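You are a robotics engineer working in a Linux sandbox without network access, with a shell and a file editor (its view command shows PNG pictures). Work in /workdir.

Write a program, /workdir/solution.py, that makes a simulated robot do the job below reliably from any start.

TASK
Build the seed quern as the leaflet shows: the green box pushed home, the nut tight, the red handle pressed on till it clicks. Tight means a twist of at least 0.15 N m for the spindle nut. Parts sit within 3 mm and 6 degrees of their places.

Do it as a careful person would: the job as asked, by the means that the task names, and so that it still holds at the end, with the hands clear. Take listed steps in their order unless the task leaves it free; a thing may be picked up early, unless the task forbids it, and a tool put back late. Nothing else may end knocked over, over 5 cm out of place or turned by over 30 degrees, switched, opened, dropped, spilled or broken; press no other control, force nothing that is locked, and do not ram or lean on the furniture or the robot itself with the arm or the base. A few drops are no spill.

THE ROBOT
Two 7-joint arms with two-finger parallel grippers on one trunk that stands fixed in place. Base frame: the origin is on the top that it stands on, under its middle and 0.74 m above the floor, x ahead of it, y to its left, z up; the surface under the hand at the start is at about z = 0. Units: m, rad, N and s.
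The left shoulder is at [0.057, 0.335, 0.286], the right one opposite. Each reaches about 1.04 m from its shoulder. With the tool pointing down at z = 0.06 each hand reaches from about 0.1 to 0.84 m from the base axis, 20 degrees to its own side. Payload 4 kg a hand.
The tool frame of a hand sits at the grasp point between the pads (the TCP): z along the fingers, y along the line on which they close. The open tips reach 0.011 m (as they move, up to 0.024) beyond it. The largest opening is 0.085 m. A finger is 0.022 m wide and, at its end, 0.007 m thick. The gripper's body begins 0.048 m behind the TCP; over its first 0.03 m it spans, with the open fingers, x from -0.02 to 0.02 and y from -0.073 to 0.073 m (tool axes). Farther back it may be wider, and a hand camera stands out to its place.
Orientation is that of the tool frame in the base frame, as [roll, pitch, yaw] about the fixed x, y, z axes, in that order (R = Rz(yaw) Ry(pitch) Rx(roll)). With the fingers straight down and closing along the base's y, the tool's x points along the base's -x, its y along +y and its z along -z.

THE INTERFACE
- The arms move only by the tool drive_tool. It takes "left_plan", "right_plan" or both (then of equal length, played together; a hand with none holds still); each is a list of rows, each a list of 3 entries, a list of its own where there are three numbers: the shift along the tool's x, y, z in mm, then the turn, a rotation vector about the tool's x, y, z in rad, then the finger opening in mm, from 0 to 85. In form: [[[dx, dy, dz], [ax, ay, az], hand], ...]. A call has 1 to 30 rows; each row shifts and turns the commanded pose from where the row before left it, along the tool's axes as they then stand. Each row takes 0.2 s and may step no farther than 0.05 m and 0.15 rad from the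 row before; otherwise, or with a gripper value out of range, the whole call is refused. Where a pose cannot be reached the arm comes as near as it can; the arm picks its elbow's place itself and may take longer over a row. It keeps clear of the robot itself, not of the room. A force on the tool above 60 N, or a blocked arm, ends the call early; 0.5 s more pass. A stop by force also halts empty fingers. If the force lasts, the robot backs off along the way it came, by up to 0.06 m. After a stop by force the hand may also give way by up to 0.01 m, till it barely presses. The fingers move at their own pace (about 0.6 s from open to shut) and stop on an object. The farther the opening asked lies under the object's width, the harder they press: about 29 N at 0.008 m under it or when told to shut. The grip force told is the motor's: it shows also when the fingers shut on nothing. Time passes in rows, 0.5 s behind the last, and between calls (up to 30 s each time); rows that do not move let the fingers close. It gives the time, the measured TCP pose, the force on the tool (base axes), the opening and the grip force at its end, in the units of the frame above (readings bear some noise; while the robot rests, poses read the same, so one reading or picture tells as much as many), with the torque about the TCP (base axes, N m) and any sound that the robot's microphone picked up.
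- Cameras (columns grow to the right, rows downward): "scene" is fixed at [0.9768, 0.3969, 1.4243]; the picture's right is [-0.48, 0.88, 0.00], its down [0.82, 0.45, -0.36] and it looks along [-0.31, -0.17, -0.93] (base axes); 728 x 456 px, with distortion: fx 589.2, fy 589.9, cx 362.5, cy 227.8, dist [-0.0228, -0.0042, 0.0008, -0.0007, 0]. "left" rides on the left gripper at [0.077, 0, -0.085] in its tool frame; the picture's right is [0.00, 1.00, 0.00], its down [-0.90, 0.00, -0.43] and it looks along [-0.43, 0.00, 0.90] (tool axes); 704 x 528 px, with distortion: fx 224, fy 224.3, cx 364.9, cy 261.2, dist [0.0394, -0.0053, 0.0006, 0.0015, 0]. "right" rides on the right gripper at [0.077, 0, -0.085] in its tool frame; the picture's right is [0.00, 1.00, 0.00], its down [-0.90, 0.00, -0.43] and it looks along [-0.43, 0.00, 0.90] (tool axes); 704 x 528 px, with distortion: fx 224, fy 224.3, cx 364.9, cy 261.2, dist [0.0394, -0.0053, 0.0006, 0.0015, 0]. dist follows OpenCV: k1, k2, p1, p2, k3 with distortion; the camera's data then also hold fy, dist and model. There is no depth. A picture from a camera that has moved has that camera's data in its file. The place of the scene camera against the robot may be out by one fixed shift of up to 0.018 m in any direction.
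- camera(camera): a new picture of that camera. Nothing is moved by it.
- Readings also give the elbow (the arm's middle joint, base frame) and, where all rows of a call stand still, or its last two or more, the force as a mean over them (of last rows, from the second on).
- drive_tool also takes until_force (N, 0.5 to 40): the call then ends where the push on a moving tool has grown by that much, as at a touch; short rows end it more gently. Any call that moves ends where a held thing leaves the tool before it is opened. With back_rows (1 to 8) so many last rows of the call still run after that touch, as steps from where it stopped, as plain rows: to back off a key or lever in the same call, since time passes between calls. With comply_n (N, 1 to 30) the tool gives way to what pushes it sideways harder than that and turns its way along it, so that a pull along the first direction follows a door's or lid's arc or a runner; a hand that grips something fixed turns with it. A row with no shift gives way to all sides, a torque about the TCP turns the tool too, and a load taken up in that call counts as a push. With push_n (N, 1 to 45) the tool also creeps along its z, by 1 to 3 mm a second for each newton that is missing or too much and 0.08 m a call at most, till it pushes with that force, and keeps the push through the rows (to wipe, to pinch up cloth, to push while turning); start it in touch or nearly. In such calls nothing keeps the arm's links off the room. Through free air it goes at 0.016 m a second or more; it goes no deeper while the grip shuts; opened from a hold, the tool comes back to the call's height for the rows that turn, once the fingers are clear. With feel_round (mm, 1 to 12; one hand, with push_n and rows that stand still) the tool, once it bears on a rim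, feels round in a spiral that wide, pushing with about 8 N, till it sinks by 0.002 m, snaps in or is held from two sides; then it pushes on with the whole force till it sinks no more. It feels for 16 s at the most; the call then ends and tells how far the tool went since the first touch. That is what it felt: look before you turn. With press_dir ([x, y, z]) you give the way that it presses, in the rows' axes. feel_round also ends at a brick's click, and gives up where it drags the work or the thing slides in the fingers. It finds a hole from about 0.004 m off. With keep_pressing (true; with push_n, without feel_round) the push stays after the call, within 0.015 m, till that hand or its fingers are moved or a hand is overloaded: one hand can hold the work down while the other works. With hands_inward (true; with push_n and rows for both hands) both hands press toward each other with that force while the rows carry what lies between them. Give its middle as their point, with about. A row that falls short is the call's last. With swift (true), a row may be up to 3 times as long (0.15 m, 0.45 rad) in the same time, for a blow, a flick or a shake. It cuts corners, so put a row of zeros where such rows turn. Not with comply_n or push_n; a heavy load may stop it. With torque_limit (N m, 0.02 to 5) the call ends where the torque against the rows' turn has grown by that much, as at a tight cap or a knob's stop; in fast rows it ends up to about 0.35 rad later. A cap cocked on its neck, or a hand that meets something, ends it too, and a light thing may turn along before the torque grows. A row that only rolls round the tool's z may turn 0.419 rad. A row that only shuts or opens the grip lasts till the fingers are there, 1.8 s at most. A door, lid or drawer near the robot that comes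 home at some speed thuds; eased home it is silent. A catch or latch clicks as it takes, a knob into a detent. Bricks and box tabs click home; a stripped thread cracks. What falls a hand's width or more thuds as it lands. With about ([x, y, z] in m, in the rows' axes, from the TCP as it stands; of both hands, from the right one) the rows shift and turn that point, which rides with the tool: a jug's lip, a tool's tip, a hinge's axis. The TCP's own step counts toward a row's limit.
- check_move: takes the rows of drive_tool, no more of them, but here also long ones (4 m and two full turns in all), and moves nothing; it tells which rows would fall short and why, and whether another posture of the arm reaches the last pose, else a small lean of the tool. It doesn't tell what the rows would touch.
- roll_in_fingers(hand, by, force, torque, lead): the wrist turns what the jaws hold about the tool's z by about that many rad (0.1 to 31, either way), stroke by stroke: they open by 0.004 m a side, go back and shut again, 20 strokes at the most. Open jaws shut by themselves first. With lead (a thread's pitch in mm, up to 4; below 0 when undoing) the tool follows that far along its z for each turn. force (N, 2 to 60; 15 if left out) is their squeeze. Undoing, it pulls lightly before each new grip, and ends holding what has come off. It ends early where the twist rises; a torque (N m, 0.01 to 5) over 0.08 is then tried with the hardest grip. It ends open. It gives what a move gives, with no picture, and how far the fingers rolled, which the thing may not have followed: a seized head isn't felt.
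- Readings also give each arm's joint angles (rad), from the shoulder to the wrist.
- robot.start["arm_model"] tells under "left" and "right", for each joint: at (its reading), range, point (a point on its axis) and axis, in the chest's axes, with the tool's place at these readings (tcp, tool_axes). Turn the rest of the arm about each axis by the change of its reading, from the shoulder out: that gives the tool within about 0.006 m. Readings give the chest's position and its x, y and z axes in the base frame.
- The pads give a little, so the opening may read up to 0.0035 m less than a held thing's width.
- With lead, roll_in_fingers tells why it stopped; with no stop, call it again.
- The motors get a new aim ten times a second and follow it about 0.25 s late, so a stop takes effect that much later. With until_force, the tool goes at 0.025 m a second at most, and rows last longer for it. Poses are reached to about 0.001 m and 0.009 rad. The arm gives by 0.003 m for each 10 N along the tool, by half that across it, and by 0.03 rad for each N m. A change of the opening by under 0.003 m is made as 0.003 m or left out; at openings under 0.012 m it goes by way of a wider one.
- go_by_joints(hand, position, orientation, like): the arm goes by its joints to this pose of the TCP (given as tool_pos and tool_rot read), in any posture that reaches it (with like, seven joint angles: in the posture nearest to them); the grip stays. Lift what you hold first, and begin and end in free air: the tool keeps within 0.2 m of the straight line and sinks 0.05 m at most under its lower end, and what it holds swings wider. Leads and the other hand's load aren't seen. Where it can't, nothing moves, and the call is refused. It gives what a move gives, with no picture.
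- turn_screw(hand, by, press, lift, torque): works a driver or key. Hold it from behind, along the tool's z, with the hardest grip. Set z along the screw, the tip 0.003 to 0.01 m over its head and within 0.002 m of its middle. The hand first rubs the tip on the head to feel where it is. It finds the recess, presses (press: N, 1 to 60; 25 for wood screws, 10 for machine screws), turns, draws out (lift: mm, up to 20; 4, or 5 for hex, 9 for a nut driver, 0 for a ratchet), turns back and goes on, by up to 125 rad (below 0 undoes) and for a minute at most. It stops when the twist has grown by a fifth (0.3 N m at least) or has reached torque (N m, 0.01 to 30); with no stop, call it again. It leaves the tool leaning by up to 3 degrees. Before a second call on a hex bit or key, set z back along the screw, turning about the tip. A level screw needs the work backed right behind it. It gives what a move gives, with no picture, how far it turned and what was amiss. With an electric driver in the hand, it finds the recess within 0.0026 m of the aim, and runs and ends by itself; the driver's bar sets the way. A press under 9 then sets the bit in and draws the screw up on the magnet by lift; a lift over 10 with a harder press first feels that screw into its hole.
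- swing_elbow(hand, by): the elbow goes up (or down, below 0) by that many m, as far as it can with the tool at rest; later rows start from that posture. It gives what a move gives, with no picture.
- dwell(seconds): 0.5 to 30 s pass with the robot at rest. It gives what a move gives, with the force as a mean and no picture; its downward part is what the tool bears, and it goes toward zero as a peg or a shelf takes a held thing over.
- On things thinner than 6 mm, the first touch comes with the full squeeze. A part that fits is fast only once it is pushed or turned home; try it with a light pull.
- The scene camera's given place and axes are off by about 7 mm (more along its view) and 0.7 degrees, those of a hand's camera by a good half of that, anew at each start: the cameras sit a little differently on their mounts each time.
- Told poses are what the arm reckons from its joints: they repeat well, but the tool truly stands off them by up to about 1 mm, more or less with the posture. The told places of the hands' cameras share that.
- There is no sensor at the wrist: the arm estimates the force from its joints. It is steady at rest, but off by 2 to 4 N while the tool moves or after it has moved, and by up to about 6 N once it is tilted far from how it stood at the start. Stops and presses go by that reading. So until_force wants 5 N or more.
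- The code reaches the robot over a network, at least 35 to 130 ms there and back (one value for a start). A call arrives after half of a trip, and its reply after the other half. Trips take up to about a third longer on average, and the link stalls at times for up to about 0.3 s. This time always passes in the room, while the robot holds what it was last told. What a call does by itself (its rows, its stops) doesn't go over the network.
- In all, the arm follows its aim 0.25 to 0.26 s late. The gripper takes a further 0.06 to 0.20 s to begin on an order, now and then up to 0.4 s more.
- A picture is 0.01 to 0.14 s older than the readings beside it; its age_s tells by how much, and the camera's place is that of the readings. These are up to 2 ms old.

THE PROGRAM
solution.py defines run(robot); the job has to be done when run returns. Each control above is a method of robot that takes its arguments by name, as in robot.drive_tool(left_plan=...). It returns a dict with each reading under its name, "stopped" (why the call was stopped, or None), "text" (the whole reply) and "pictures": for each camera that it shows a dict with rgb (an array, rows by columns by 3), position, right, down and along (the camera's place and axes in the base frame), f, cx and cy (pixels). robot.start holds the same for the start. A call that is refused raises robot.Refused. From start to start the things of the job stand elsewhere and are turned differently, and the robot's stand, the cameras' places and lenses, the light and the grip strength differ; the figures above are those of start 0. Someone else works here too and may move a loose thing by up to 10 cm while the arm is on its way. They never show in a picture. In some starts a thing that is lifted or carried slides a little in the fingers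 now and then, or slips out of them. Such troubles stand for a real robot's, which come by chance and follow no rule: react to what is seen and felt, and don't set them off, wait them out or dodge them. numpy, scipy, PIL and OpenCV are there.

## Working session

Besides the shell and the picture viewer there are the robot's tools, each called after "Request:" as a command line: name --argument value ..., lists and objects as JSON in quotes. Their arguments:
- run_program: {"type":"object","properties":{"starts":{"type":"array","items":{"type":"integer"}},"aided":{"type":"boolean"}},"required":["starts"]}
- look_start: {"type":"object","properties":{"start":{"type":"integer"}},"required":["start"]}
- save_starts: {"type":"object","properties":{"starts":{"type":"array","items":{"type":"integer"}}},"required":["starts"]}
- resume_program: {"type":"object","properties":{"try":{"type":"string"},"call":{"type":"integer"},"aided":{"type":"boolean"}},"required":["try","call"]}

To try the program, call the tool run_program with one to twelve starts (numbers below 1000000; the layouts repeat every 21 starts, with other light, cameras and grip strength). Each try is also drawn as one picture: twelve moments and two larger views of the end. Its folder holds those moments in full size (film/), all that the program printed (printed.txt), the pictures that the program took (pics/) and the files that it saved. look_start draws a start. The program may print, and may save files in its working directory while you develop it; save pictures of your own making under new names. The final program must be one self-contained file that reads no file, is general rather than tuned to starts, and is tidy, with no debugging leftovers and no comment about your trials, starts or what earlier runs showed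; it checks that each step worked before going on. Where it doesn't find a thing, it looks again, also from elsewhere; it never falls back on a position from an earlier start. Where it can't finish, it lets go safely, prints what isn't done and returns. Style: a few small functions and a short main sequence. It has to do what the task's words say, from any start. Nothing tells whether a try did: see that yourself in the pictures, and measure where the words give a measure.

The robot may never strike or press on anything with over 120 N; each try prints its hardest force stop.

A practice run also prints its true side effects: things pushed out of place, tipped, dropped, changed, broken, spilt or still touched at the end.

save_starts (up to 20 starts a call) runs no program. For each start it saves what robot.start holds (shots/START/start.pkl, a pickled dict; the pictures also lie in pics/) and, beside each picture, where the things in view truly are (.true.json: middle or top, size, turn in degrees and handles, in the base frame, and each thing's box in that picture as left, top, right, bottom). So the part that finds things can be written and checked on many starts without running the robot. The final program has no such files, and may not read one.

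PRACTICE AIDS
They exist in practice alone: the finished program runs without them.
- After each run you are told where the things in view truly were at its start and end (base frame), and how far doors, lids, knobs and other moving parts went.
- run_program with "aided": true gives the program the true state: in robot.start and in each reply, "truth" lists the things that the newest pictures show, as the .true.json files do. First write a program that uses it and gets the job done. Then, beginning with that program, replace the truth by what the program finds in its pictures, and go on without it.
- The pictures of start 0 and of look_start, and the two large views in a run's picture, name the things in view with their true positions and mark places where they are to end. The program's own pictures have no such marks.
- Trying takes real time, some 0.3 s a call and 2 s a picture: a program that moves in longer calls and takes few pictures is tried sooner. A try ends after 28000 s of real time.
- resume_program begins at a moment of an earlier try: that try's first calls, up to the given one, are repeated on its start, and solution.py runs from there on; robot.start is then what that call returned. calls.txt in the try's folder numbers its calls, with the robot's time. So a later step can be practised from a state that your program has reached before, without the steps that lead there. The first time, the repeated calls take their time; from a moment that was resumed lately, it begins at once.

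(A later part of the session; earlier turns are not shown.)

```bash
cd /workdir && ls && wc -l src/*.py && cat src/00_head.py src/10_shapes.py src/15_things.py
```

```text
ba.py
build.py
collect.py
geo.py
he0.pkl
he1.pkl
he2.pkl
lay.py
main.py
off.py
pics
ref.pkl
runs
sheet.py
shots
shp.py
solution.py
src
start0
t1.py
t10.py
t11.py
t12.py
t13.py
t14.py
t15.py
t16.py
t2.py
t3.py
t4.py
t5.py
t6.py
t7.py
t8.py
t9.py
v
xlib.py
   83 src/00_head.py
  119 src/10_shapes.py
   66 src/15_things.py
  167 src/20_view.py
  180 src/30_find.py
  122 src/50_arm.py
  190 src/60_bench.py
  217 src/70_grasp.py
  139 src/80_job.py
   41 src/90_dev.py
 1324 total
"""Builds the seed quern. Lengths are in mm, poses are 4x4 matrices, angles are in degrees."""
import functools
import itertools

import cv2
import numpy as np
from scipy.ndimage import distance_transform_edt
from scipy.spatial import KDTree
from scipy.spatial.transform import Rotation

inv = np.linalg.inv
norm = np.linalg.norm
UP = np.array([0.0, 0.0, 1.0])


class Trouble(Exception):
    """A step did not work out."""


# ---------------------------------------------------------------- poses

def pose(p=(0, 0, 0), turn=(0, 0, 0)):
    """Pose from a place and a rotation vector."""
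    T = np.eye(4)
    T[:3, :3] = Rotation.from_rotvec(np.array(turn, float), degrees=True).as_matrix()
    T[:3, 3] = p
    return T


def shift(x=0, y=0, z=0):
    return pose((x, y, z))


def spin(angle):
    return pose(turn=(0, 0, angle))


def carry(T, points):
    return np.asarray(points, float) @ T[:3, :3].T + T[:3, 3]


def turn_of(T):
    return Rotation.from_matrix(T[:3, :3]).as_rotvec(degrees=True)


def wrap(angle):
    return (angle + 180) % 360 - 180


def bearing(v):
    return np.degrees(np.arctan2(v[1], v[0]))


def angle_between(a, b):
    return np.degrees(np.arctan2(norm(np.cross(a, b)), np.dot(a, b)))


def unit(v):
    return np.asarray(v) / max(norm(v), 1e-9)


def swing(a, b):
    """The shortest rotation vector that takes direction a to direction b."""
    return unit(np.cross(a, b)) * angle_between(a, b)


def turned_about(point, turn):
    return pose(point, turn) @ pose(-np.asarray(point))


FINGERS_DOWN = pose(turn=(0, 180, 0))


def tool_at(p, yaw, lean=(0, 0, 0)):
    """Tool pose with the fingers down; at yaw 0 the camera looks ahead."""
    return pose(p, lean) @ spin(yaw) @ FINGERS_DOWN


def split_tool(T):
    """The place, yaw and lean that tool_at makes T from."""
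    lean = swing(-UP, T[:3, 2])
    return T[:3, 3].copy(), bearing((pose(turn=-lean) @ T @ FINGERS_DOWN)[:3, 0]), lean



# ---------------------------------------------------------------- shapes

def line(a, b):
    """Points along a straight edge, each followed by the edge's direction."""
    length = norm(b - a)
    count = int(np.clip(length / 2.5, 2, 40))
    t = (np.arange(count)[:, None] + 0.5) / count
    return np.hstack([a + t * (b - a), np.tile((b - a) / length, (count, 1))])


def circle(r, z, x=0, y=0):
    a = np.linspace(0, 2 * np.pi, int(np.clip(3 * r, 20, 100)), endpoint=False)
    c, s = np.cos(a), np.sin(a)
    return np.c_[x + r * c, y + r * s, z + 0 * a, -s, c, 0 * a]


def carry_edges(T, edges):
    return np.hstack([carry(T, edges[:, :3]), edges[:, 3:] @ T[:3, :3].T])


class Block:
    def __init__(self, x, y, z):
        spans = np.array([x, y, z], float)
        self.middle, self.half = spans.mean(1), np.ptp(spans, axis=1) / 2
        corners = itertools.combinations(np.array(list(itertools.product(*spans))), 2)
        self.wire = np.vstack([line(a, b) for a, b in corners if np.count_nonzero(a - b) == 1])

    def distance(self, points):
        x, y, z = (np.abs(points - self.middle) - self.half).T
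        outside = np.sqrt(np.maximum(x, 0) ** 2 + np.maximum(y, 0) ** 2 + np.maximum(z, 0) ** 2)
        return outside + np.minimum(np.maximum(np.maximum(x, y), z), 0)

    def edges(self, eye):
        return self.wire


class Lathe:
    """A turned body, given by its profile of (radius, height) corners."""
    CELL = 0.2

    def __init__(self, *profile, at=np.eye(4)):
        self.profile, self.at, self.back = np.array(profile, float), at, inv(at)
        self.wire = carry_edges(at, np.vstack([circle(r, z) for r, z in profile if r > 0]))
        self.origin = np.array([0, self.profile[:, 1].min() - 30])
        cells = np.int32(np.round((self.profile - self.origin) / self.CELL))
        solid = cv2.fillPoly(np.zeros(cells.max(0)[::-1] + 150, np.uint8), [cells], 1)
        self.field = (distance_transform_edt(1 - solid) - distance_transform_edt(solid) + solid) * self.CELL

    def distance(self, points):
        x, y, z = carry(self.back, points).T
        cell = np.array([z - self.origin[1], np.hypot(x, y)]) / self.CELL
        near = np.clip(cell, 0, np.array(self.field.shape)[:, None] - 1)
        return self.field[tuple(np.int32(near + 0.5))] + np.hypot(*(cell - near)) * self.CELL

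    def edges(self, eye):
        """The rims, and the flanks as they are seen from the eye."""
        x, y, z = carry(self.back, eye)
        found = [self.wire]
        for (r0, z0), (r1, z1) in zip(self.profile, self.profile[1:]):
            if z1 > z0 + 3:
                cosine = (r0 + (r1 - r0) * (z - z0) / (z1 - z0)) / max(np.hypot(x, y), 1e-6)
                for side in (-1, 1) if abs(cosine) < 1 else ():
                    T = self.at @ spin(bearing((x, y)) + side * np.degrees(np.arccos(cosine)))
                    found.append(line(*carry(T, [(r0, 0, z0), (r1, 0, z1)])))
        return np.vstack(found)


class Shape:
    """Blocks and turned bodies, with further edges (holes, grooves) marked on them."""

    def __init__(self, *pieces, marks=()):
        self.pieces, self.marks = pieces, list(marks)
        self.wire = np.vstack([piece.wire for piece in pieces])[:, :3]
        self.middle = (self.wire.min(0) + self.wire.max(0)) / 2
        self.radius = norm(self.wire - self.middle, axis=1).max()

    def distance(self, points):
        return np.min([piece.distance(points) for piece in self.pieces], axis=0)

    def edges(self, eye):
        return np.vstack([piece.edges(eye) for piece in self.pieces] + self.marks)


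class Body:
    """A shape that stands somewhere."""

    def __init__(self, shape, T, name=""):
        self.shape, self.T, self.name = shape, T, name

    def at(self, T):
        return Body(self.shape, T, self.name)

    @property
    def middle(self):
        return carry(self.T, self.shape.middle)

    @property
    def wire(self):
        return carry(self.T, self.shape.wire)

    def distance(self, points, far=30):
        """Signed distances of the points; those beyond far are not told exactly."""
        local = carry(inv(self.T), points)
        found = np.sqrt(((local - self.shape.middle) ** 2) @ np.ones(3)) - self.shape.radius
        near = found < far
        if near.any():
            found[near] = self.shape.distance(local[near])
        return found


def clearance(movers, others, far=30):
    """The smallest gap between two groups of bodies, up to far."""
    gap = far
    for a, b in itertools.product(movers, others):
        if norm(a.middle - b.middle) < a.shape.radius + b.shape.radius + gap:
            gap = min(gap, a.distance(b.wire, gap).min(), b.distance(a.wire, gap).min())
    return gap


# ---------------------------------------------------------------- the things of the job

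BOARD_TOP = 9
CORNERS = [(75, 60), (-75, 60), (-75, -60), (75, -60)]
PIN = shift(45, 0, 20)

SHAPES = {
    "board": Shape(Block((-420, 420), (-170, 170), (0, BOARD_TOP)), Block((-349, -129), (-142, -110), (9, 22)),
                   Block((83, 89), (-127, -121), (9, 23)), marks=[circle(6.7, 22, x, -126) for x in range(-329, -148, 60)]),
    "leaflet": Shape(Block((-212, 212), (0, 308), (-3, 0))),
    "base": Shape(Block((-95, 95), (-85, 85), (0, 22)), Block((-37, 37), (76, 83), (22, 32)),
                  Block((-37, -29.8), (-75, 76), (22, 28)), Block((29.8, 37), (-75, 76), (22, 28)),
                  marks=[circle(6.5, 22, x, y) for x, y in CORNERS]),
    "pillar": Shape(Lathe((0, 0), (4, 0), (6, 2), (6, 11), (11, 11), (11, 61), (6, 61), (6, 70), (4, 72), (0, 72))),
    "deck": Shape(Block((-95, 95), (-80, 80), (0, 12)), Lathe((69.4, 12), (69.4, 21), (73.7, 21), (73.7, 12)),
                  Lathe((0, 12), (7, 12), (7, 60.5), (3.8, 63), (3.8, 76), (0, 76)),
                  marks=[circle(6.7, 12, x, y) for x, y in CORNERS] + [circle(4.8, 12, 0, y) for y in (-62.5, 62.5)]),
    "box": Shape(Block((-29, -26), (-75, 75), (0, 34)), Block((26, 29), (-75, 75), (0, 34)),
                 Block((-29, 29), (-75, -72), (0, 34)), Block((-29, 29), (72, 75), (0, 34)),
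                 Block((-29, 29), (-75, 75), (0, 3)),
                 Lathe((0, 0), (3, 0), (3, 11), (8, 11), (8, 16), (0, 16), at=pose((0, -75, 19), (90, 0, 0)))),
    "bed stone": Shape(Lathe((7.4, 0), (55, 0), (55, 18), (13, 18), (13, 51.4), (11.4, 53), (7.4, 53))),
    "runner": Shape(Lathe((13.5, 0), (55, 0), (55, 18), (53, 20), (24, 20), (24, 31.5), (22.5, 33), (13.5, 33)),
                    Lathe((0, 0), (3, 0), (3, 15.5), (0, 15.5), at=PIN)),
    "nut": Shape(Lathe((4.1, 0), (15, 0), (15, 12), (14, 13), (4.1, 13))),
    "hopper": Shape(Lathe((25, 0), (28.7, 0), (28.7, 25.5), (34, 44), (31, 44), (25, 25.5))),
    "handle": Shape(Lathe((0, 0), (9, 0), (9, 64), (5.3, 68), (0, 68)), marks=[circle(9, 17), circle(4, 0)]),
}
TABLE = Body(Shape(Block((-1500, 1500), (-1500, 1500), (-50, 0))), np.eye(4), "table")

# Ways to take each part, the best first: the point between the pads, the width there, how far the fingertips
# go past that point, and the part's axis along which the fingers close (None: across its z axis).
GRIPS = {
    "pillar": [((0, 0, 50), 22, 12, None)],
    "lying pillar": [((0, 0, z), 22, 8, None) for z in (27, 45, 20, 52, 36)] + [((0, 0, 36), 72, 7, 2)],
    "deck": [((0, 0, 45), 14, 15, None)],
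    "box": [((0, -58, 24), 58, 10, 0), ((0, 0, 26), 58, 8, 0), ((27.5, 0, 24), 3, 10, 0), ((-27.5, 0, 24), 3, 10, 0)],
    "bed stone": [((0, 0, 40), 26, 12, None)],
    "runner": [((0, 0, 27), 48, 4.5, None)],
    "nut": [((0, 0, 7), 30, 4, None)],
    "hopper": [((0, 0, 43), 68, 13, None)],
    "handle": [((0, 0, 58), 18, 10, None)],
    "lying handle": [((0, 0, z), 18, 6, None) for z in (24, 14, 32, 44, 54)] + [((0, 0, 34), 68, 6, 2)],
}


def lying(part):
    return part.name in ("pillar", "handle") and abs(part.T[2, 2]) < 0.7


def fingertip(opening):
    """How far the fingertips reach beyond the TCP."""
    return np.sqrt(57.5 ** 2 - (opening / 2 - 5.5) ** 2) - 33


@functools.lru_cache(None)
def gripper(opening):
    """Fingers, palm, wrist and camera in the tool frame."""
    pad, tip = opening / 2, fingertip(opening)
    finger = [((-11, 11), (pad, pad + 8), (tip - 20, tip)), ((-11, 11), (pad, pad + 15), (tip - 38, tip - 20)),
              ((-19, 19), (pad - 2, pad + 32), (tip - 62, tip - 38)), ((-20, 20), (12, pad + 32), (-78, tip - 62))]
    return Shape(*[Block(x, np.multiply(side, y), z) for x, y, z in finger for side in (-1, 1)],
                 Block((-32, 32), (-38, 38), (-78, -48)), Block((-48, 48), (-48, 48), (-250, -78)),
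                 Block((48, 100), (-24, 24), (-125, -72)))
```

```bash
cd /workdir && cat src/20_view.py src/30_find.py
```

```text
# ---------------------------------------------------------------- pictures

RAY_STEPS = np.r_[np.geomspace(0.7, 20, 14), np.arange(25, 200, 6)]


def camera_pose(picture):
    T = pose(np.array(picture["position"]) * 1000)
    T[:3, :3] = Rotation.from_matrix(np.array([picture[k] for k in ("right", "down", "along")]).T).as_matrix()
    return T


class View:
    """A picture from a hand's camera."""

    def __init__(self, picture, arm):
        self.arm, self.tool = arm, arm.tool.copy()
        self.focal, self.centre = np.array([picture["f"], picture["fy"]]), np.array([picture["cx"], picture["cy"]])
        self.lens = picture["dist"]
        self.rgb = cv2.GaussianBlur(picture["rgb"].astype(np.float32), (0, 0), 0.6)
        self.image = 2 * self.rgb - self.rgb.mean(2, keepdims=True)  # stronger colours tell wood from wood
        self.free = np.zeros(self.image.shape[:2], np.float32)
        self.free[4:-4, 4:-4] = 1
        self.hide(gripper(round(arm.gap)).pieces[:-2], self.tool)

    @property
    def camera(self):
        return self.tool @ self.arm.mount

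    @property
    def eye(self):
        return self.camera[:3, 3]

    def project(self, points):
        local = carry(inv(self.camera), points)
        depth = np.maximum(local[..., 2], 1)
        x, y = local[..., 0] / depth, local[..., 1] / depth
        k1, k2, p1, p2, k3 = self.lens
        r2 = np.minimum(x * x + y * y, 6)
        gain = 1 + r2 * (k1 + r2 * (k2 + r2 * k3)) + 2 * (p1 * y + p2 * x)
        return np.stack([x * gain + p2 * r2, y * gain + p1 * r2], -1) * self.focal + self.centre

    def hide(self, pieces, T):
        """Rules out the pixels that these pieces cover."""
        for piece in pieces:
            hull = cv2.convexHull(np.int32(self.project(carry(T, piece.wire[:, :3])).round()))
            cv2.fillConvexPoly(self.free, hull, 0)
            cv2.polylines(self.free, [hull], True, 0, 5)

    def grain(self):
        """How clear an edge each pixel lies on, times the cosine and sine of twice its normal's angle."""
        dx, dy = (cv2.Scharr(self.image, -1, *order) / 32 for order in ((1, 0), (0, 1)))
        doubled = np.dstack([(dx * dx - dy * dy).sum(2), 2 * (dx * dy).sum(2)])
        doubled = cv2.GaussianBlur(doubled, (0, 0), 0.7)
        size = norm(doubled, axis=2, keepdims=True) + 1e-6
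        return doubled / size * np.sqrt(size) / (np.sqrt(size) + 4)

    def outline(self, group, others=()):
        """The edge points of a group of bodies that are in sight, with their directions."""
        edges = np.vstack([carry_edges(body.T, body.shape.edges(carry(inv(body.T), self.eye))) for body in group])
        edges = edges[sample(self.free, self.project(edges[:, :3])) > 0.99]
        for blocker in (*group, *others):
            rays = self.eye - edges[:, :3]
            rays /= norm(rays, axis=1)[:, None]
            near = norm(np.cross(blocker.middle - self.eye, rays), axis=1) < blocker.shape.radius
            along = edges[near, None, :3] + rays[near, None] * RAY_STEPS[:, None]
            near[near] = (blocker.distance(along.reshape(-1, 3), 0).reshape(along.shape[:2]) < -0.3).any(1)
            edges = edges[~near]
        return edges

    def trace(self, edges):
        """Pixels and unit normals of edge points."""
        pixels = self.project(edges[:, :3])
        ahead = self.project(edges[:, :3] + 0.3 * edges[:, 3:]) - pixels
        return pixels, ahead[:, ::-1] * (-1, 1) / (norm(ahead, axis=1)[:, None] + 1e-9)

    def agreement(self, pixels, normals):
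        """For each edge point: 1 on a clear edge of its direction, 0 on none, -1 on one across it."""
        x, y = normals.T
        return (sample(self.grain, pixels) * np.c_[x * x - y * y, 2 * x * y]).sum(-1)

    def search(self, pixels, normals, reach):
        """How far along its normal the picture's edge lies from each point, and that edge's weight."""
        steps = np.arange(-reach - 1, reach + 1.01, 0.25)
        across = pixels[:, None] + normals[:, None] * steps[:, None]
        beside = (normals[:, ::-1] * (1, -1))[:, None]
        colours = sum(sample(self.image, across + k * beside, cv2.INTER_CUBIC) for k in (-1, 0, 1)) / 3
        slope = norm(colours[:, 4:] - colours[:, :-4], axis=2)
        before, here, after, steps = slope[:, :-2], slope[:, 1:-1], slope[:, 2:], steps[3:-3]
        merit = ((here >= before) & (here > after)) * np.minimum(here, 25) * np.exp(-(steps / reach) ** 2 * 1.4)
        best = np.arange(len(pixels)), merit.argmax(1)
        a, b, c = before[best], here[best], after[best]
        offset = steps[best[1]] + 0.125 * (a - c) / np.minimum(a - 2 * b + c, -1e-6)
        found = merit[best] > 0
        return offset * found, found * np.clip((b - 2) / 15, 0, 1)


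def sample(image, pixels, how=cv2.INTER_LINEAR):
    shape = pixels.shape[:-1] + image.shape[2:]
    if not pixels.size:
        return np.zeros(shape, np.float32)
    grid = np.float32(pixels).reshape(len(pixels), -1, 2)
    return cv2.remap(image, grid, None, how).reshape(shape)


# ---------------------------------------------------------------- fitting shapes to pictures

def align(group, views, others, slack, reaches=(4, 3, 2, 1.5, 1.5), axes=np.eye(3), tune=None):
    """The motion that lays the edges of a rigid group of bodies on those in the views.

    slack tells how far the group may be off in three shifts and three turns along the axes.
    With tune, an arm, the place of that arm's camera is corrected as well.
    """
    slack = np.r_[slack, (5, 5, 5, 1, 1, 1) if tune else ()] + 1e-6
    motion, gone = np.eye(4), np.zeros(len(slack))
    for stage, reach in enumerate(reaches):
        if stage in (0, len(reaches) - 2):
            moved = [body.at(motion @ body.T) for body in group]
            outlines = [carry_edges(inv(motion), view.outline(moved, others)) for view in views]
        pivot = carry(motion, group[0].middle)
        rows, offsets, weights = [], [], []
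        for view, outline in zip(views, outlines):
            edges = carry_edges(motion, outline)
            points, (pixels, normals) = edges[:, :3], view.trace(edges)
            pull = np.array([((view.project(points + 0.01 * e) - pixels) * normals).sum(1) / 0.01 for e in np.eye(3)]).T
            row = [pull @ axes, np.radians(np.cross(points - pivot, pull)) @ axes]
            if tune:
                own = view.camera[:3, :3]
                row += [-pull @ own, -np.radians(np.cross(points - view.eye, pull)) @ own]
            offset, weight = view.search(pixels, normals, reach)
            rows.append(np.hstack(row)), offsets.append(offset), weights.append(weight)
        rows, offsets, weights = map(np.concatenate, (rows, offsets, weights))
        step = np.zeros(len(slack))
        for spread in np.array([1, 0.5, 0.35, 0.25, 0.25]) * reach:
            trust = weights / (1 + ((offsets - rows @ step) / spread) ** 2)
            step = np.linalg.solve(rows.T * trust @ rows + np.diag(slack ** -2), rows.T * trust @ offsets - gone / slack ** 2)
        gone += step
        motion = pose(axes @ step[:3]) @ turned_about(pivot, axes @ step[3:6]) @ motion
        if tune:
            tune.mount = tune.mount @ pose(step[6:9], step[9:])
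    return motion


def refine(body, *given, **options):
    return body.at(align([body], *given, **options) @ body.T)


def marks(group, views, others):
    """For each edge point of the group that is in sight, how well its view bears it out."""
    return np.concatenate([np.zeros(0)] + [view.agreement(*view.trace(view.outline(group, others))) for view in views])


def support(group, views, others):
    """How well the views bear out the group's edges: near 0 if it is not there."""
    found = marks(group, views, others)
    return found.sum() / (len(found) + 20)


def sketch(view, bodies, others=(), size=400, pad=14):  # DEV
    uv = view.project(view.outline(bodies, others)[:, :3]); al = np.vstack([view.project(b.wire) for b in bodies])  # DEV
    lo = np.clip(al.min(0) - pad, 0, [680, 500]).astype(int); hi = np.clip(al.max(0) + pad, lo + 20, [704, 528]).astype(int)  # DEV
    s = size / max(hi - lo); im = np.clip(view.rgb * (.75 + .25 * view.free[..., None]), 0, 255).astype(np.uint8)  # DEV
    im = cv2.resize(im[lo[1]:hi[1], lo[0]:hi[0], ::-1], None, fx=s, fy=s, interpolation=cv2.INTER_CUBIC)  # DEV
    for u in (uv - lo + .5) * s - .5: cv2.circle(im, tuple(np.int32(u * 16)), 14, (0, 255, 0), -1, cv2.LINE_AA, 4)  # DEV
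    return im  # DEV


# ---------------------------------------------------------------- finding things

# Hue, saturation and brightness (logarithmic, against the grey board), each with its spread.
PAINTS = {
    "board": ((0, 999), (0.0, 0.035), (-0.05, 0.18)),
    "steel": ((55, 60), (0.05, 0.035), (0.25, 0.3)),
    "paper": ((0, 999), (0.02, 0.05), (0.7, 0.2)),
    "shade": ((0, 999), (0.02, 0.06), (-0.9, 0.4)),
    "brown": ((38, 6), (0.38, 0.12), (-0.3, 0.35)),
    "beige": ((54.5, 3), (0.38, 0.1), (0.15, 0.35)),
    "table": ((60.5, 2), (0.52, 0.05), (0.25, 0.2)),
    "green": ((125, 12), (0.18, 0.06), (-0.15, 0.5)),
    "brass": ((72, 4.5), (1.0, 0.4), (-0.6, 0.55)),
    "red": ((5, 7), (0.8, 0.25), (-0.3, 0.45)),
}
PAINT_OF = {"board": "board", "leaflet": "paper", "base": "brown", "deck": "brown", "box": "green", "runner": "beige",
            "bed stone": "steel", "hopper": "brass", "handle": "red", "pillar": "beige", "nut": "steel"}
WOOD = np.float32([0.256, 0.453])
CELL = 4
LEVELS = np.arange(5, 70, 8)
GRID = np.stack(np.meshgrid(np.arange(60, 920, CELL), np.arange(-620, 660, CELL), indexing="ij"), -1)


def grid_at(height):
    return np.dstack([GRID, np.full(GRID.shape[:2], height)])


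def paint_numbers(view):
    """For each pixel the number of the paint that it shows."""
    logs = np.log(view.rgb + 4)
    pixels = view.project(grid_at(BOARD_TOP)[::2, ::2])
    seen = sample(logs, pixels)[sample(view.free, pixels) > 0.99]
    seen = seen[(np.ptp(seen, axis=1) < 0.25) & (seen[:, 1] > np.log(50)) & (seen[:, 1] < np.log(150))]
    grey = np.median(seen, axis=0) if len(seen) > 100 else np.log([100, 100, 100])
    r, g, b = np.moveaxis(logs - np.float32(grey), 2, 0)
    tint = np.dstack([r - g, g - b])
    wood = np.float32((norm(tint - WOOD, axis=2) < 0.14) & (r + g + b > 0.1))
    wood = cv2.erode(wood, np.ones((13, 13)))[::4, ::4]
    sheen = cv2.GaussianBlur((tint[::4, ::4] - WOOD) * wood[..., None], (0, 0), 8)
    sheen /= cv2.GaussianBlur(wood, (0, 0), 8)[..., None] + 0.04
    tint -= cv2.resize(sheen, r.shape[::-1]) * np.minimum(norm(tint, axis=2, keepdims=True) / norm(WOOD), 1)
    colour = bearing(np.moveaxis(tint, 2, 0)), norm(tint, axis=2), (r + g + b) / 3
    misfit = [sum(((value - mean) / spread) ** 2 for value, (mean, spread) in zip(colour, paint)) for paint in PAINTS.values()]
    return np.where(np.min(misfit, axis=0) < 16, np.argmin(misfit, axis=0), 255).astype(np.uint8)


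def paint_votes(views):
    """For each paint, level and cell of the grid, the share of the views that see that paint there."""
    votes = np.zeros((len(PAINTS), len(LEVELS), *GRID.shape[:2]), np.float32)
    total = np.full(votes.shape[1:], 0.3, np.float32)
    for view in views:
        numbers = paint_numbers(view)
        for level, height in enumerate(LEVELS):
            points = grid_at(height)
            pixels = view.project(points)
            weight = sample(view.free, pixels) * np.minimum(400 / norm(points - view.eye, axis=2), 1.5) ** 2
            seen = sample(numbers, pixels, cv2.INTER_NEAREST)
            total[level] += weight
            for number in range(len(PAINTS)):
                votes[number, level] += weight * (seen == number)
    return dict(zip(PAINTS, votes / total))


def attitudes(name):
    """The ways in which a thing may rest, with its middle over the origin."""
    shape = SHAPES[name]
    if name == "leaflet":
        return [shift(z=BOARD_TOP) @ spin(a) @ pose(turn=(59, 0, 0)) for a in range(20, 161, 3)]
    if name == "board":
        return [spin(a) for a in range(0, 360, 3)]
    upright = [spin(a) for a in range(0, {"base": 360, "box": 360, "deck": 180}.get(name, 1), 6)]
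    lying = [spin(a) @ pose(turn=(0, 90, 0)) for a in range(0, {"handle": 360, "pillar": 180}.get(name, 0), 15)]
    centred = [T @ pose(-shape.middle) for T in upright + lying]
    return [shift(z=BOARD_TOP - carry(T, shape.wire)[:, 2].min()) @ T for T in centred]


def guesses(name, votes, taken):
    """Poses at which the thing's paint fills its shape and not its surroundings, the best first."""
    shape, paint, found = SHAPES[name], votes[PAINT_OF[name]], []
    for T in attitudes(name):
        wire = carry(T, shape.wire)
        span = int(np.abs(wire[:, :2]).max() / CELL) + 5
        levels = np.flatnonzero((LEVELS > wire[:, 2].min() - 2) & (LEVELS < wire[:, 2].max() + 2))
        levels = levels[:1] if name == "board" else levels
        steps = np.arange(-span, span + 1) * CELL
        points = np.stack(np.meshgrid(LEVELS[levels], steps, steps, indexing="ij"), -1)[..., [1, 2, 0]]
        depth = Body(shape, T).distance(points.reshape(-1, 3)).reshape(points.shape[:3])
        inside, around = depth < 1.5, (depth > 5) & (depth < 16)
        kernels = np.float32(inside / inside.sum() - 0.7 * around / around.sum())
        score = sum(cv2.filter2D(paint[level], -1, kernel, borderType=cv2.BORDER_CONSTANT) for level, kernel in zip(levels, kernels))
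        score[taken] = 0
        for i, j in np.argwhere((score == cv2.dilate(score, np.ones((5, 5)))) & (score > 0.06)):
            found.append((score[i, j], shift(*GRID[i, j]) @ T))
    return sorted(found, key=lambda guess: -guess[0])


def nearest_views(views, point, count):
    seeing = [view for view in views if sample(view.free, view.project(point[None]))[0] > 0.99]
    return sorted(seeing, key=lambda view: norm(view.eye - point))[:count]


def nudge(body, views):
    """The best of the small shifts of the body, judged by its edges, and its support."""
    shifts = np.array(list(itertools.product((-5, -2.5, 0, 2.5, 5), (-5, -2.5, 0, 2.5, 5), (0,))))
    merits, count = np.zeros(len(shifts)), 20
    for view in views:
        edges = view.outline([body])
        merits += view.agreement(view.project(edges[:, :3] + shifts[:, None]), view.trace(edges)[1]).sum(1)
        count += len(edges)
    return merits.max() / count, body.at(pose(shifts[merits.argmax()]) @ body.T)


def rests(body, ground):
    """The body set down on the ground; off the board's edge also tipped outward."""
    found = [body]
    for board in (thing for thing in ground if thing.name == "board"):
        x, y, _ = carry(inv(board.T), body.middle)
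        beyond, way = max((abs(x) - 420, (np.sign(x), 0, 0)), (abs(y) - 170, (0, np.sign(y), 0)))
        if beyond > 0:
            found = [body.at(shift(z=-BOARD_TOP) @ body.T)]
        for tilt in (14, 34) if -3 < beyond < body.shape.radius and body.T[2, 2] > 0.9 and body.name != "pillar" else ():
            tipped = body.at(turned_about(body.middle, tilt * np.cross(UP, board.T[:3, :3] @ way)) @ body.T)
            found.append(tipped.at(shift(z=-tipped.wire[:, 2].min()) @ tipped.T))
    return found


def settle(body, views, others, reaches=(5, 3.5, 2.5, 1.5, 1.5)):
    """Fits a loose thing; one that stands nearly upright is taken to stand upright."""
    body = refine(body, views, others, (9, 9, 3, 4, 4, 9), reaches)
    if angle_between(body.T[:3, 2], UP) < 5:
        upright = turned_about(body.middle, swing(body.T[:3, 2], UP)) @ body.T
        body = refine(body.at(upright), views, others, (9, 9, 1, 0, 0, 9), (2, 1.5))
    return body


def right_way_round(body, views, others):
    """The body or its twin turned end for end, whichever the edges that tell them apart bear out."""
    flip = {"box": spin(180), "base": spin(180), "handle": shift(z=68) @ pose(turn=(180, 0, 0))}.get(body.name)
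    if flip is None:
        return body
    twins, merits = (body, settle(body.at(body.T @ flip), views, others, (3, 2, 1.5))), []
    for twin in twins:
        merits.append(0)
        for view in views:
            outline, flipped = view.outline([twin], others), twin.T @ flip
            shared = KDTree(carry(flipped, twin.shape.edges(carry(inv(flipped), view.eye))[:, :3]))
            merits[-1] += view.agreement(*view.trace(outline[shared.query(outline[:, :3])[0] > 2])).sum()
    log("way round", body.name, np.round(merits))  # DEV
    return twins[int(np.argmax(merits))]


def no_room_for(name, known):
    """The cells of the grid where the thing cannot be."""
    taken = np.zeros(GRID.shape[:2], bool)
    for thing in known:
        if thing.name == "board":
            x, y, _ = np.moveaxis(carry(inv(thing.T), grid_at(0)), 2, 0)
            taken |= (np.abs(x) > 560) | (np.abs(y - 20) > 280) | (y < 170) & (name == "leaflet")
        else:
            taken |= np.min([thing.distance(grid_at(z).reshape(-1, 3)) for z in (15, 25)], axis=0).reshape(taken.shape) < 3
    return taken


def spot(name, views, votes, known):
    """Poses that the thing may have, each with its support, the best first."""
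    tries = {"pillar": 75, "nut": 40}.get(name, 16)
    rough = []
    for _, T in guesses(name, votes, no_room_for(name, known))[:tries]:
        for body in rests(Body(SHAPES[name], T, name), known):
            rough.append(nudge(body, nearest_views(views, body.middle, 5)))
    found, others = [], [thing for thing in known if thing.name != "board"]
    reaches = (16, 12, 8, 5, 3, 2) if name in ("board", "leaflet") else (5, 3.5, 2.5, 1.5, 1.5)
    for _, body in sorted(rough, key=lambda guess: -guess[0])[:max(8, tries // 3)]:
        near = nearest_views(views, body.middle, 6)
        if near:
            body = settle(body, near, others, reaches)
            found.append((support([body], near, others), body))
    return sorted(found, key=lambda guess: -guess[0])
```

```bash
cd /workdir && cat src/50_arm.py src/60_bench.py
```

```text
# ---------------------------------------------------------------- arms

class Arm:
    def __init__(self, robot, side):
        self.robot, self.side = robot, side
        self.sign = 1 if side == "left" else -1
        self.shoulder = np.array([58.0, 335 * self.sign, 286])
        self.rest = tool_at((450, 380 * self.sign, 290), 180)
        self.opening, self.yaw = 85.0, 0.0
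        self.held, self.grip, self.width = None, None, None
        self.read(robot.start)
        self.aim = self.tool.copy()
        self.mount = inv(self.tool) @ camera_pose(robot.start["pictures"][side])

    def read(self, reply):
        self.tool = pose(np.array(reply[self.side + "_tool_pos"]) * 1000)
        self.tool[:3, :3] = Rotation.from_euler("xyz", reply[self.side + "_tool_rot"]).as_matrix()
        self.yaw += wrap(split_tool(self.tool)[1] - self.yaw)
        self.gap = reply[self.side + "_finger_gap"] * 1000
        self.reply = reply
        if self.held:
            self.held.T = self.tool @ self.grip
            if self.gap < self.width - 4.5:
                name, self.held = self.held.name, None
                raise Trouble(f"the {name} slipped out of the fingers")

    def reset(self):
        """Goes to the rest pose in the usual posture."""
        angles = Rotation.from_matrix(self.rest[:3, :3]).as_euler("xyz")
        self.read(self.robot.go_by_joints(hand=self.side, position=(self.rest[:3, 3] / 1000).tolist(),
                                          orientation=angles.tolist(), like=[0, 0.35, 0, 1.5, 0, 1.3, 0]))
        self.aim, self.yaw = self.tool.copy(), 180.0 * self.sign

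    def easy_yaw(self, p):
        """The yaw at which the wrist is in the middle of its range."""
        return 180 * self.sign + 1.1 * bearing(p - self.shoulder)

    def reaches(self, T):
        """Whether the wrist can be where this tool pose needs it, and bend as far, with the elbow up."""
        wrist = carry(T, (0, 0, -310)) - self.shoulder
        span = norm(wrist)
        if not 260 < span < 724:
            return False
        along = (span ** 2 + 421 ** 2 - 314 ** 2) / (2 * span)
        elbow = along * unit(wrist) + np.sqrt(421 ** 2 - along ** 2) * unit(UP - wrist[2] * wrist / span ** 2)
        return angle_between(wrist - elbow, T[:3, 2]) < 113

    def ease(self, T):
        """The pose, leant toward the shoulder as far as the reach calls for."""
        p = T[:3, 3]
        way = unit(np.cross(UP, self.shoulder - p))
        leant = (turned_about(p, lean * way) @ T for lean in range(0, 41, 4))
        return next((T for T in leant if self.reaches(T)), T)

    def strain(self, T):
        """How awkward the pose is."""
        p, yaw, lean = split_tool(T)
        twist = abs(wrap(yaw - self.easy_yaw(p)))
        return norm(lean) / 5 + twist / 60 + max(twist - 120, 0) / 15

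    def bodies(self, T):
        """The hand and what it holds, with the tool at T."""
        return [Body(gripper(round(self.gap)), T)] + ([self.held.at(T @ self.grip)] if self.held else [])

    def path(self, start, goal, step):
        """Evenly spaced poses up to the goal, turning the way the wrist can."""
        (p0, yaw0, lean0), (p1, yaw1, lean1) = split_tool(start), split_tool(goal)
        yaw0 = self.yaw + wrap(yaw0 - self.yaw)
        yaw1, easy = yaw0 + wrap(yaw1 - yaw0), self.easy_yaw(p1)
        if abs(yaw1 - easy) > 185 and abs(yaw1 - yaw0) > 10:
            yaw1 = easy + wrap(yaw1 - easy)
        n = int(max(norm(p1 - p0) / step, (abs(yaw1 - yaw0) + norm(lean1 - lean0)) / 8)) + 1
        return [tool_at(p0 + t * (p1 - p0), yaw0 + t * (yaw1 - yaw0), lean0 + t * (lean1 - lean0))
                for t in np.arange(1, n + 1) / n]

    def follow(self, poses, **options):
        """Drives through the poses; tells whether the arm got to the last one."""
        for first in range(0, len(poses), 30):
            rows = []
            for T in poses[first:first + 30]:
                step, self.aim = inv(self.aim) @ T, T
                rows.append([step[:3, 3].tolist(), np.radians(turn_of(step)).tolist(), float(self.opening)])
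            try:
                self.read(self.robot.drive_tool(**{self.side + "_plan": rows}, **options))
            finally:
                miss = inv(self.aim) @ self.tool
                short = self.reply["stopped"] or norm(miss[:3, 3]) > 5 or norm(turn_of(miss)) > 2.5
                self.aim = self.tool.copy() if short else self.aim @ pose(0.4 * miss[:3, 3], 0.4 * turn_of(miss))
            if short:
                log("short", self.side, self.reply["stopped"], miss[:3, 3].round(1), turn_of(miss).round(1), self.reply[self.side + "_joint angles"])  # DEV
                return False
        return True

    def move(self, goal, step=40, **options):
        return self.follow(self.path(self.aim, goal, step) + [goal], **options)

    def feel(self, goal, force=8, step=3):
        """Moves slowly; tells whether it got there without meeting that force."""
        return self.move(goal, step, until_force=force)

    def fingers(self, opening):
        self.opening = float(np.clip(opening, 0, 85))
        self.follow([self.aim])

    def hold(self, part, width):
        """Shuts the fingers on the part, which they centre between them."""
        self.fingers(width - 10)
        if not -4.5 < self.gap - width < 3:
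            self.fingers(width + 12)
            raise Trouble(f"the fingers missed the {part.name}")
        self.held, self.grip, self.width = part, inv(self.tool) @ part.T, width

    def release(self, room=12):
        self.held = None
        self.fingers(self.width + room)

    def look(self):
        view = View(self.robot.camera(camera=self.side)["pictures"][self.side], self)
        note_view(view)  # DEV
        return view


# ---------------------------------------------------------------- the workplace

SAFE_HEIGHT = 100
OVERVIEW = [(470, 100, 270), (560, 200, 180), (520, 300, 90), (450, 330, 0)]
LOOSE_PARTS = ["deck", "box", "runner", "bed stone", "hopper", "handle"] + ["pillar"] * 4 + ["nut"]


class Bench:
    """The arms and all that is known about the things around them."""

    def __init__(self, robot):
        self.arms = [Arm(robot, "left"), Arm(robot, "right")]
        self.board, self.ground, self.fixed = None, [TABLE], []
        self.built, self.loose = [], []

    def things(self, *but):
        return [thing for thing in self.fixed + self.built + self.loose if thing not in but]

    def named(self, name):
        return next(thing for thing in self.loose + self.built if thing.name == name)

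    def other(self, arm):
        return self.arms[arm is self.arms[0]]

    def arm_for(self, point):
        return min(self.arms, key=lambda arm: norm(arm.shoulder - point))

    def travel(self, arm, goal, alone=True):
        """Goes up, over and down to the goal; unless told otherwise the other arm gets out of the way first."""
        other = self.other(arm)
        if alone and norm(other.tool[:3, 3] - other.rest[:3, 3]) > 20:
            self.travel(other, other.rest, alone=False)
        obstacles = self.things(arm.held)
        for height in range(120, 381, 20):
            up, over = (arm.ease(shift(z=max(height - T[2, 3], 0)) @ T) for T in (arm.aim, goal))
            across = [arm.ease(T) for T in arm.path(up, over, 40)]
            passing = [arm.bodies(T) for T in [up] + across]
            if all(min(body.wire[:, 2].min() for body in hand) > SAFE_HEIGHT - 10 and clearance(hand, obstacles) > 18
                   for hand in passing):
                break
        route = arm.path(arm.aim, up, 30) + across + arm.path(over, goal, 30) + [goal]
        if not arm.follow(smooth(arm, route)):
            raise Trouble(f"the {arm.side} arm did not get where it was sent")

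    def look_from(self, arm, T):
        self.travel(arm, T)
        return arm.look()

    def viewpoint(self, arm, point, yaw, height):
        """A tool pose that shows the point from about that yaw, raised till the hand is clear."""
        poses = (arm.ease(tool_at((*point[:2], z), yaw)) for z in range(int(height), 400, 15))
        return next(T for T in poses if clearance(arm.bodies(T), self.things()) > 20)


def smooth(arm, route):
    """The route without needless stops and with no step longer than a row may be."""
    poses = [arm.aim]
    for T in route[:-1]:
        step = inv(poses[-1]) @ T
        count = int(np.ceil(max(norm(step[:3, 3]) / 48, norm(turn_of(step)) / 8.4) - 0.001))
        poses += [poses[-1] @ pose(step[:3, 3] * k / count, turn_of(step) * k / count) for k in range(1, count + 1)]
    return poses[1:] + [route[-1]] * 2


def overview(bench, offset=(0, 0, 0)):
    """Pictures of the whole workplace from both hands."""
    return [bench.look_from(arm, arm.ease(pose(offset) @ tool_at((x, y * arm.sign, 290), yaw * arm.sign)))
            for arm in bench.arms for x, y, yaw in OVERVIEW]


def calibrate(bench, arm, base, far_view):
    """Corrects the place of the arm's camera by pictures of the base from three sides."""
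    views = [far_view]
    for turn, height in ((90, 165), (0, 130), (-90, 130)):
        yaw = arm.easy_yaw(base.middle) + turn * arm.sign
        views.append(bench.look_from(arm, bench.viewpoint(arm, carry(pose(base.middle, (0, 0, yaw)), (35, 0, 0)), yaw, height)))
    mount = arm.mount
    fitted = refine(base, views, [], (9, 9, 0, 0, 0, 5), (16, 12, 9, 6, 4, 3, 2, 1.5, 1.5), tune=arm)
    log("calibrated", arm.side, fitted, [round(support([fitted], [v], []), 2) for v in views], (inv(mount) @ arm.mount)[:3, 3].round(1))  # DEV
    if min(support([fitted], [view], []) for view in views[1:]) < 0.55:
        arm.mount = mount
        raise Trouble("the base is not where it seemed to be")
    base.T = fitted.T
    return views[1:]


def only(name, views, votes, known):
    merit, body = next(iter(spot(name, views, votes, known)), (0, None))
    if merit < 0.35:
        raise Trouble(f"the {name} is not to be seen")
    return right_way_round(body, nearest_views(views, body.middle, 6), [])


def survey(bench, offset):
    """Finds the board, the leaflet and the base, calibrates the cameras, and finds the loose parts."""
    bench.fixed, bench.built, bench.loose = [], [], []
    views = overview(bench, offset)
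    votes = paint_votes(views)
    board = only("board", views, votes, [])
    bench.fixed = [only("leaflet", views, votes, [board])]
    base = only("base", views, votes, [board])
    base.T = pose((*base.T[:2, 3], BOARD_TOP), (0, 0, bearing(base.T[:, 0])))
    for arm in bench.arms[::-1]:
        views += calibrate(bench, arm, base, next(view for view in views if view.arm is arm))
    bench.board, bench.built = settle(board, views, []), [base]
    bench.ground = [TABLE, Body(Shape(board.shape.pieces[0]), bench.board.T)]
    bench.fixed = [settle(bench.fixed[0], views, []), Body(Shape(*board.shape.pieces[1:]), bench.board.T, "rack")]
    parts = [Body(SHAPES[name], None, name) for name in LOOSE_PARTS]
    locate(bench, parts, views)
    log("board", bench.board, *bench.fixed)  # DEV


def locate(bench, parts, views=None):
    """Finds these loose parts, looking again and from elsewhere as long as one is missing."""
    parts = list(parts)
    bench.loose = [part for part in bench.loose if part not in parts]
    for offset in [(0, 0, 0), (70, 50, -60), (-10, -60, -30)]:
        views = views or overview(bench, offset)
        votes = paint_votes(views)
        for name in dict.fromkeys(part.name for part in parts):
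            wanted = [part for part in parts if part.name == name]
            doubts = 0
            for merit, body in spot(name, views, votes, [bench.board] + bench.things()):
                if not wanted or merit < 0.12 or doubts > 3:
                    break
                if any(thing.distance(body.middle[None])[0] < 6 for thing in bench.things()):
                    continue
                body = right_way_round(body, nearest_views(views, body.middle, 6), bench.things())
                log("spotted", round(merit, 2), body)  # DEV
                if merit > SURE.get(name, 0.45) or examine(bench, bench.arm_for(body.middle), body):
                    wanted[0].T = body.T
                    bench.loose.append(wanted[0])
                    parts.remove(wanted.pop(0))
                else:
                    doubts += 1
        if not parts:
            return
        views = None
    bench.loose += [part for part in parts if part.T is not None]
    raise Trouble(f"the {parts[0].name} is not to be found")


SURE = {"pillar": 0.4, "handle": 0.35, "nut": 0.6}


def examine(bench, arm, part):
    """Measures a loose part from two sides; gives the views, or nothing if it is not there."""
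    middle, others = part.middle, bench.things(part)
    height = max(part.wire[:, 2].max() + 45, 60 + part.shape.radius, SAFE_HEIGHT + 20)
    easy = arm.easy_yaw(middle)
    yaws = sorted((easy - 50, easy + 50), key=lambda yaw: abs(yaw - arm.yaw))
    views = [bench.look_from(arm, bench.viewpoint(arm, middle, yaw, height)) for yaw in yaws]
    seen = settle(nudge(part, views)[1], views, others)
    seen = right_way_round(seen, views, others)
    merits = [support([seen], [view], others) for view in views]
    log("examined", np.round(merits, 2), seen, "moved", (seen.middle - part.middle).round(1))  # DEV
    show(views, [seen], others)  # DEV
    if np.mean(merits) < 0.6 * SURE.get(part.name, 0.6) + 0.03 or min(merits) < 0.12:
        return []
    part.T = seen.T
    return views


def sight_quern(bench, arm, views):
    """Brings the place of what is built so far up to date."""
    others = [thing for thing in bench.things(*bench.built) if thing is not arm.held]
    motion = align(bench.built, views, others, (5, 5, 1, 0, 0, 2), (6, 4, 3, 2, 1.5, 1.5))
    moved = [part.at(motion @ part.T) for part in bench.built]
    merit = support(moved, views, others)
    log("quern", round(merit, 2), (moved[0].middle - bench.built[0].middle).round(1), turn_of(motion)[2].round(2))  # DEV
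    show(views[-1:], moved, others)  # DEV
    if merit < 0.3:
        raise Trouble("the quern is not where it was")
    for part, now in zip(bench.built, moved):
        part.T = now.T


def sight_held(arm):
    """Measures how the part sits in the fingers; gives the view, with the part ruled out."""
    view, part = arm.look(), arm.held
    fits = [refine(part.at(arm.tool @ shift(z=slide) @ arm.grip), [view], [], (2, 0.5, 2, 0.3, 2, 2), (6, 4, 3, 2, 1.5, 1.5), arm.tool[:3, :3])
            for slide in (0,)]
    seen = max(fits, key=lambda fit: support([fit], [view], []))
    log("held", part.name, round(support([seen], [view], []), 2), "moved", (arm.tool[:3, :3].T @ (seen.middle - part.middle)).round(1), turn_of(inv(arm.tool) @ seen.T @ inv(arm.grip)).round(1), "gap", round(arm.gap, 1))  # DEV
    show([view], [seen], [])  # DEV
    part.T, arm.grip = seen.T, inv(arm.tool) @ seen.T
    view.hide(part.shape.pieces, part.T)
    return view
```

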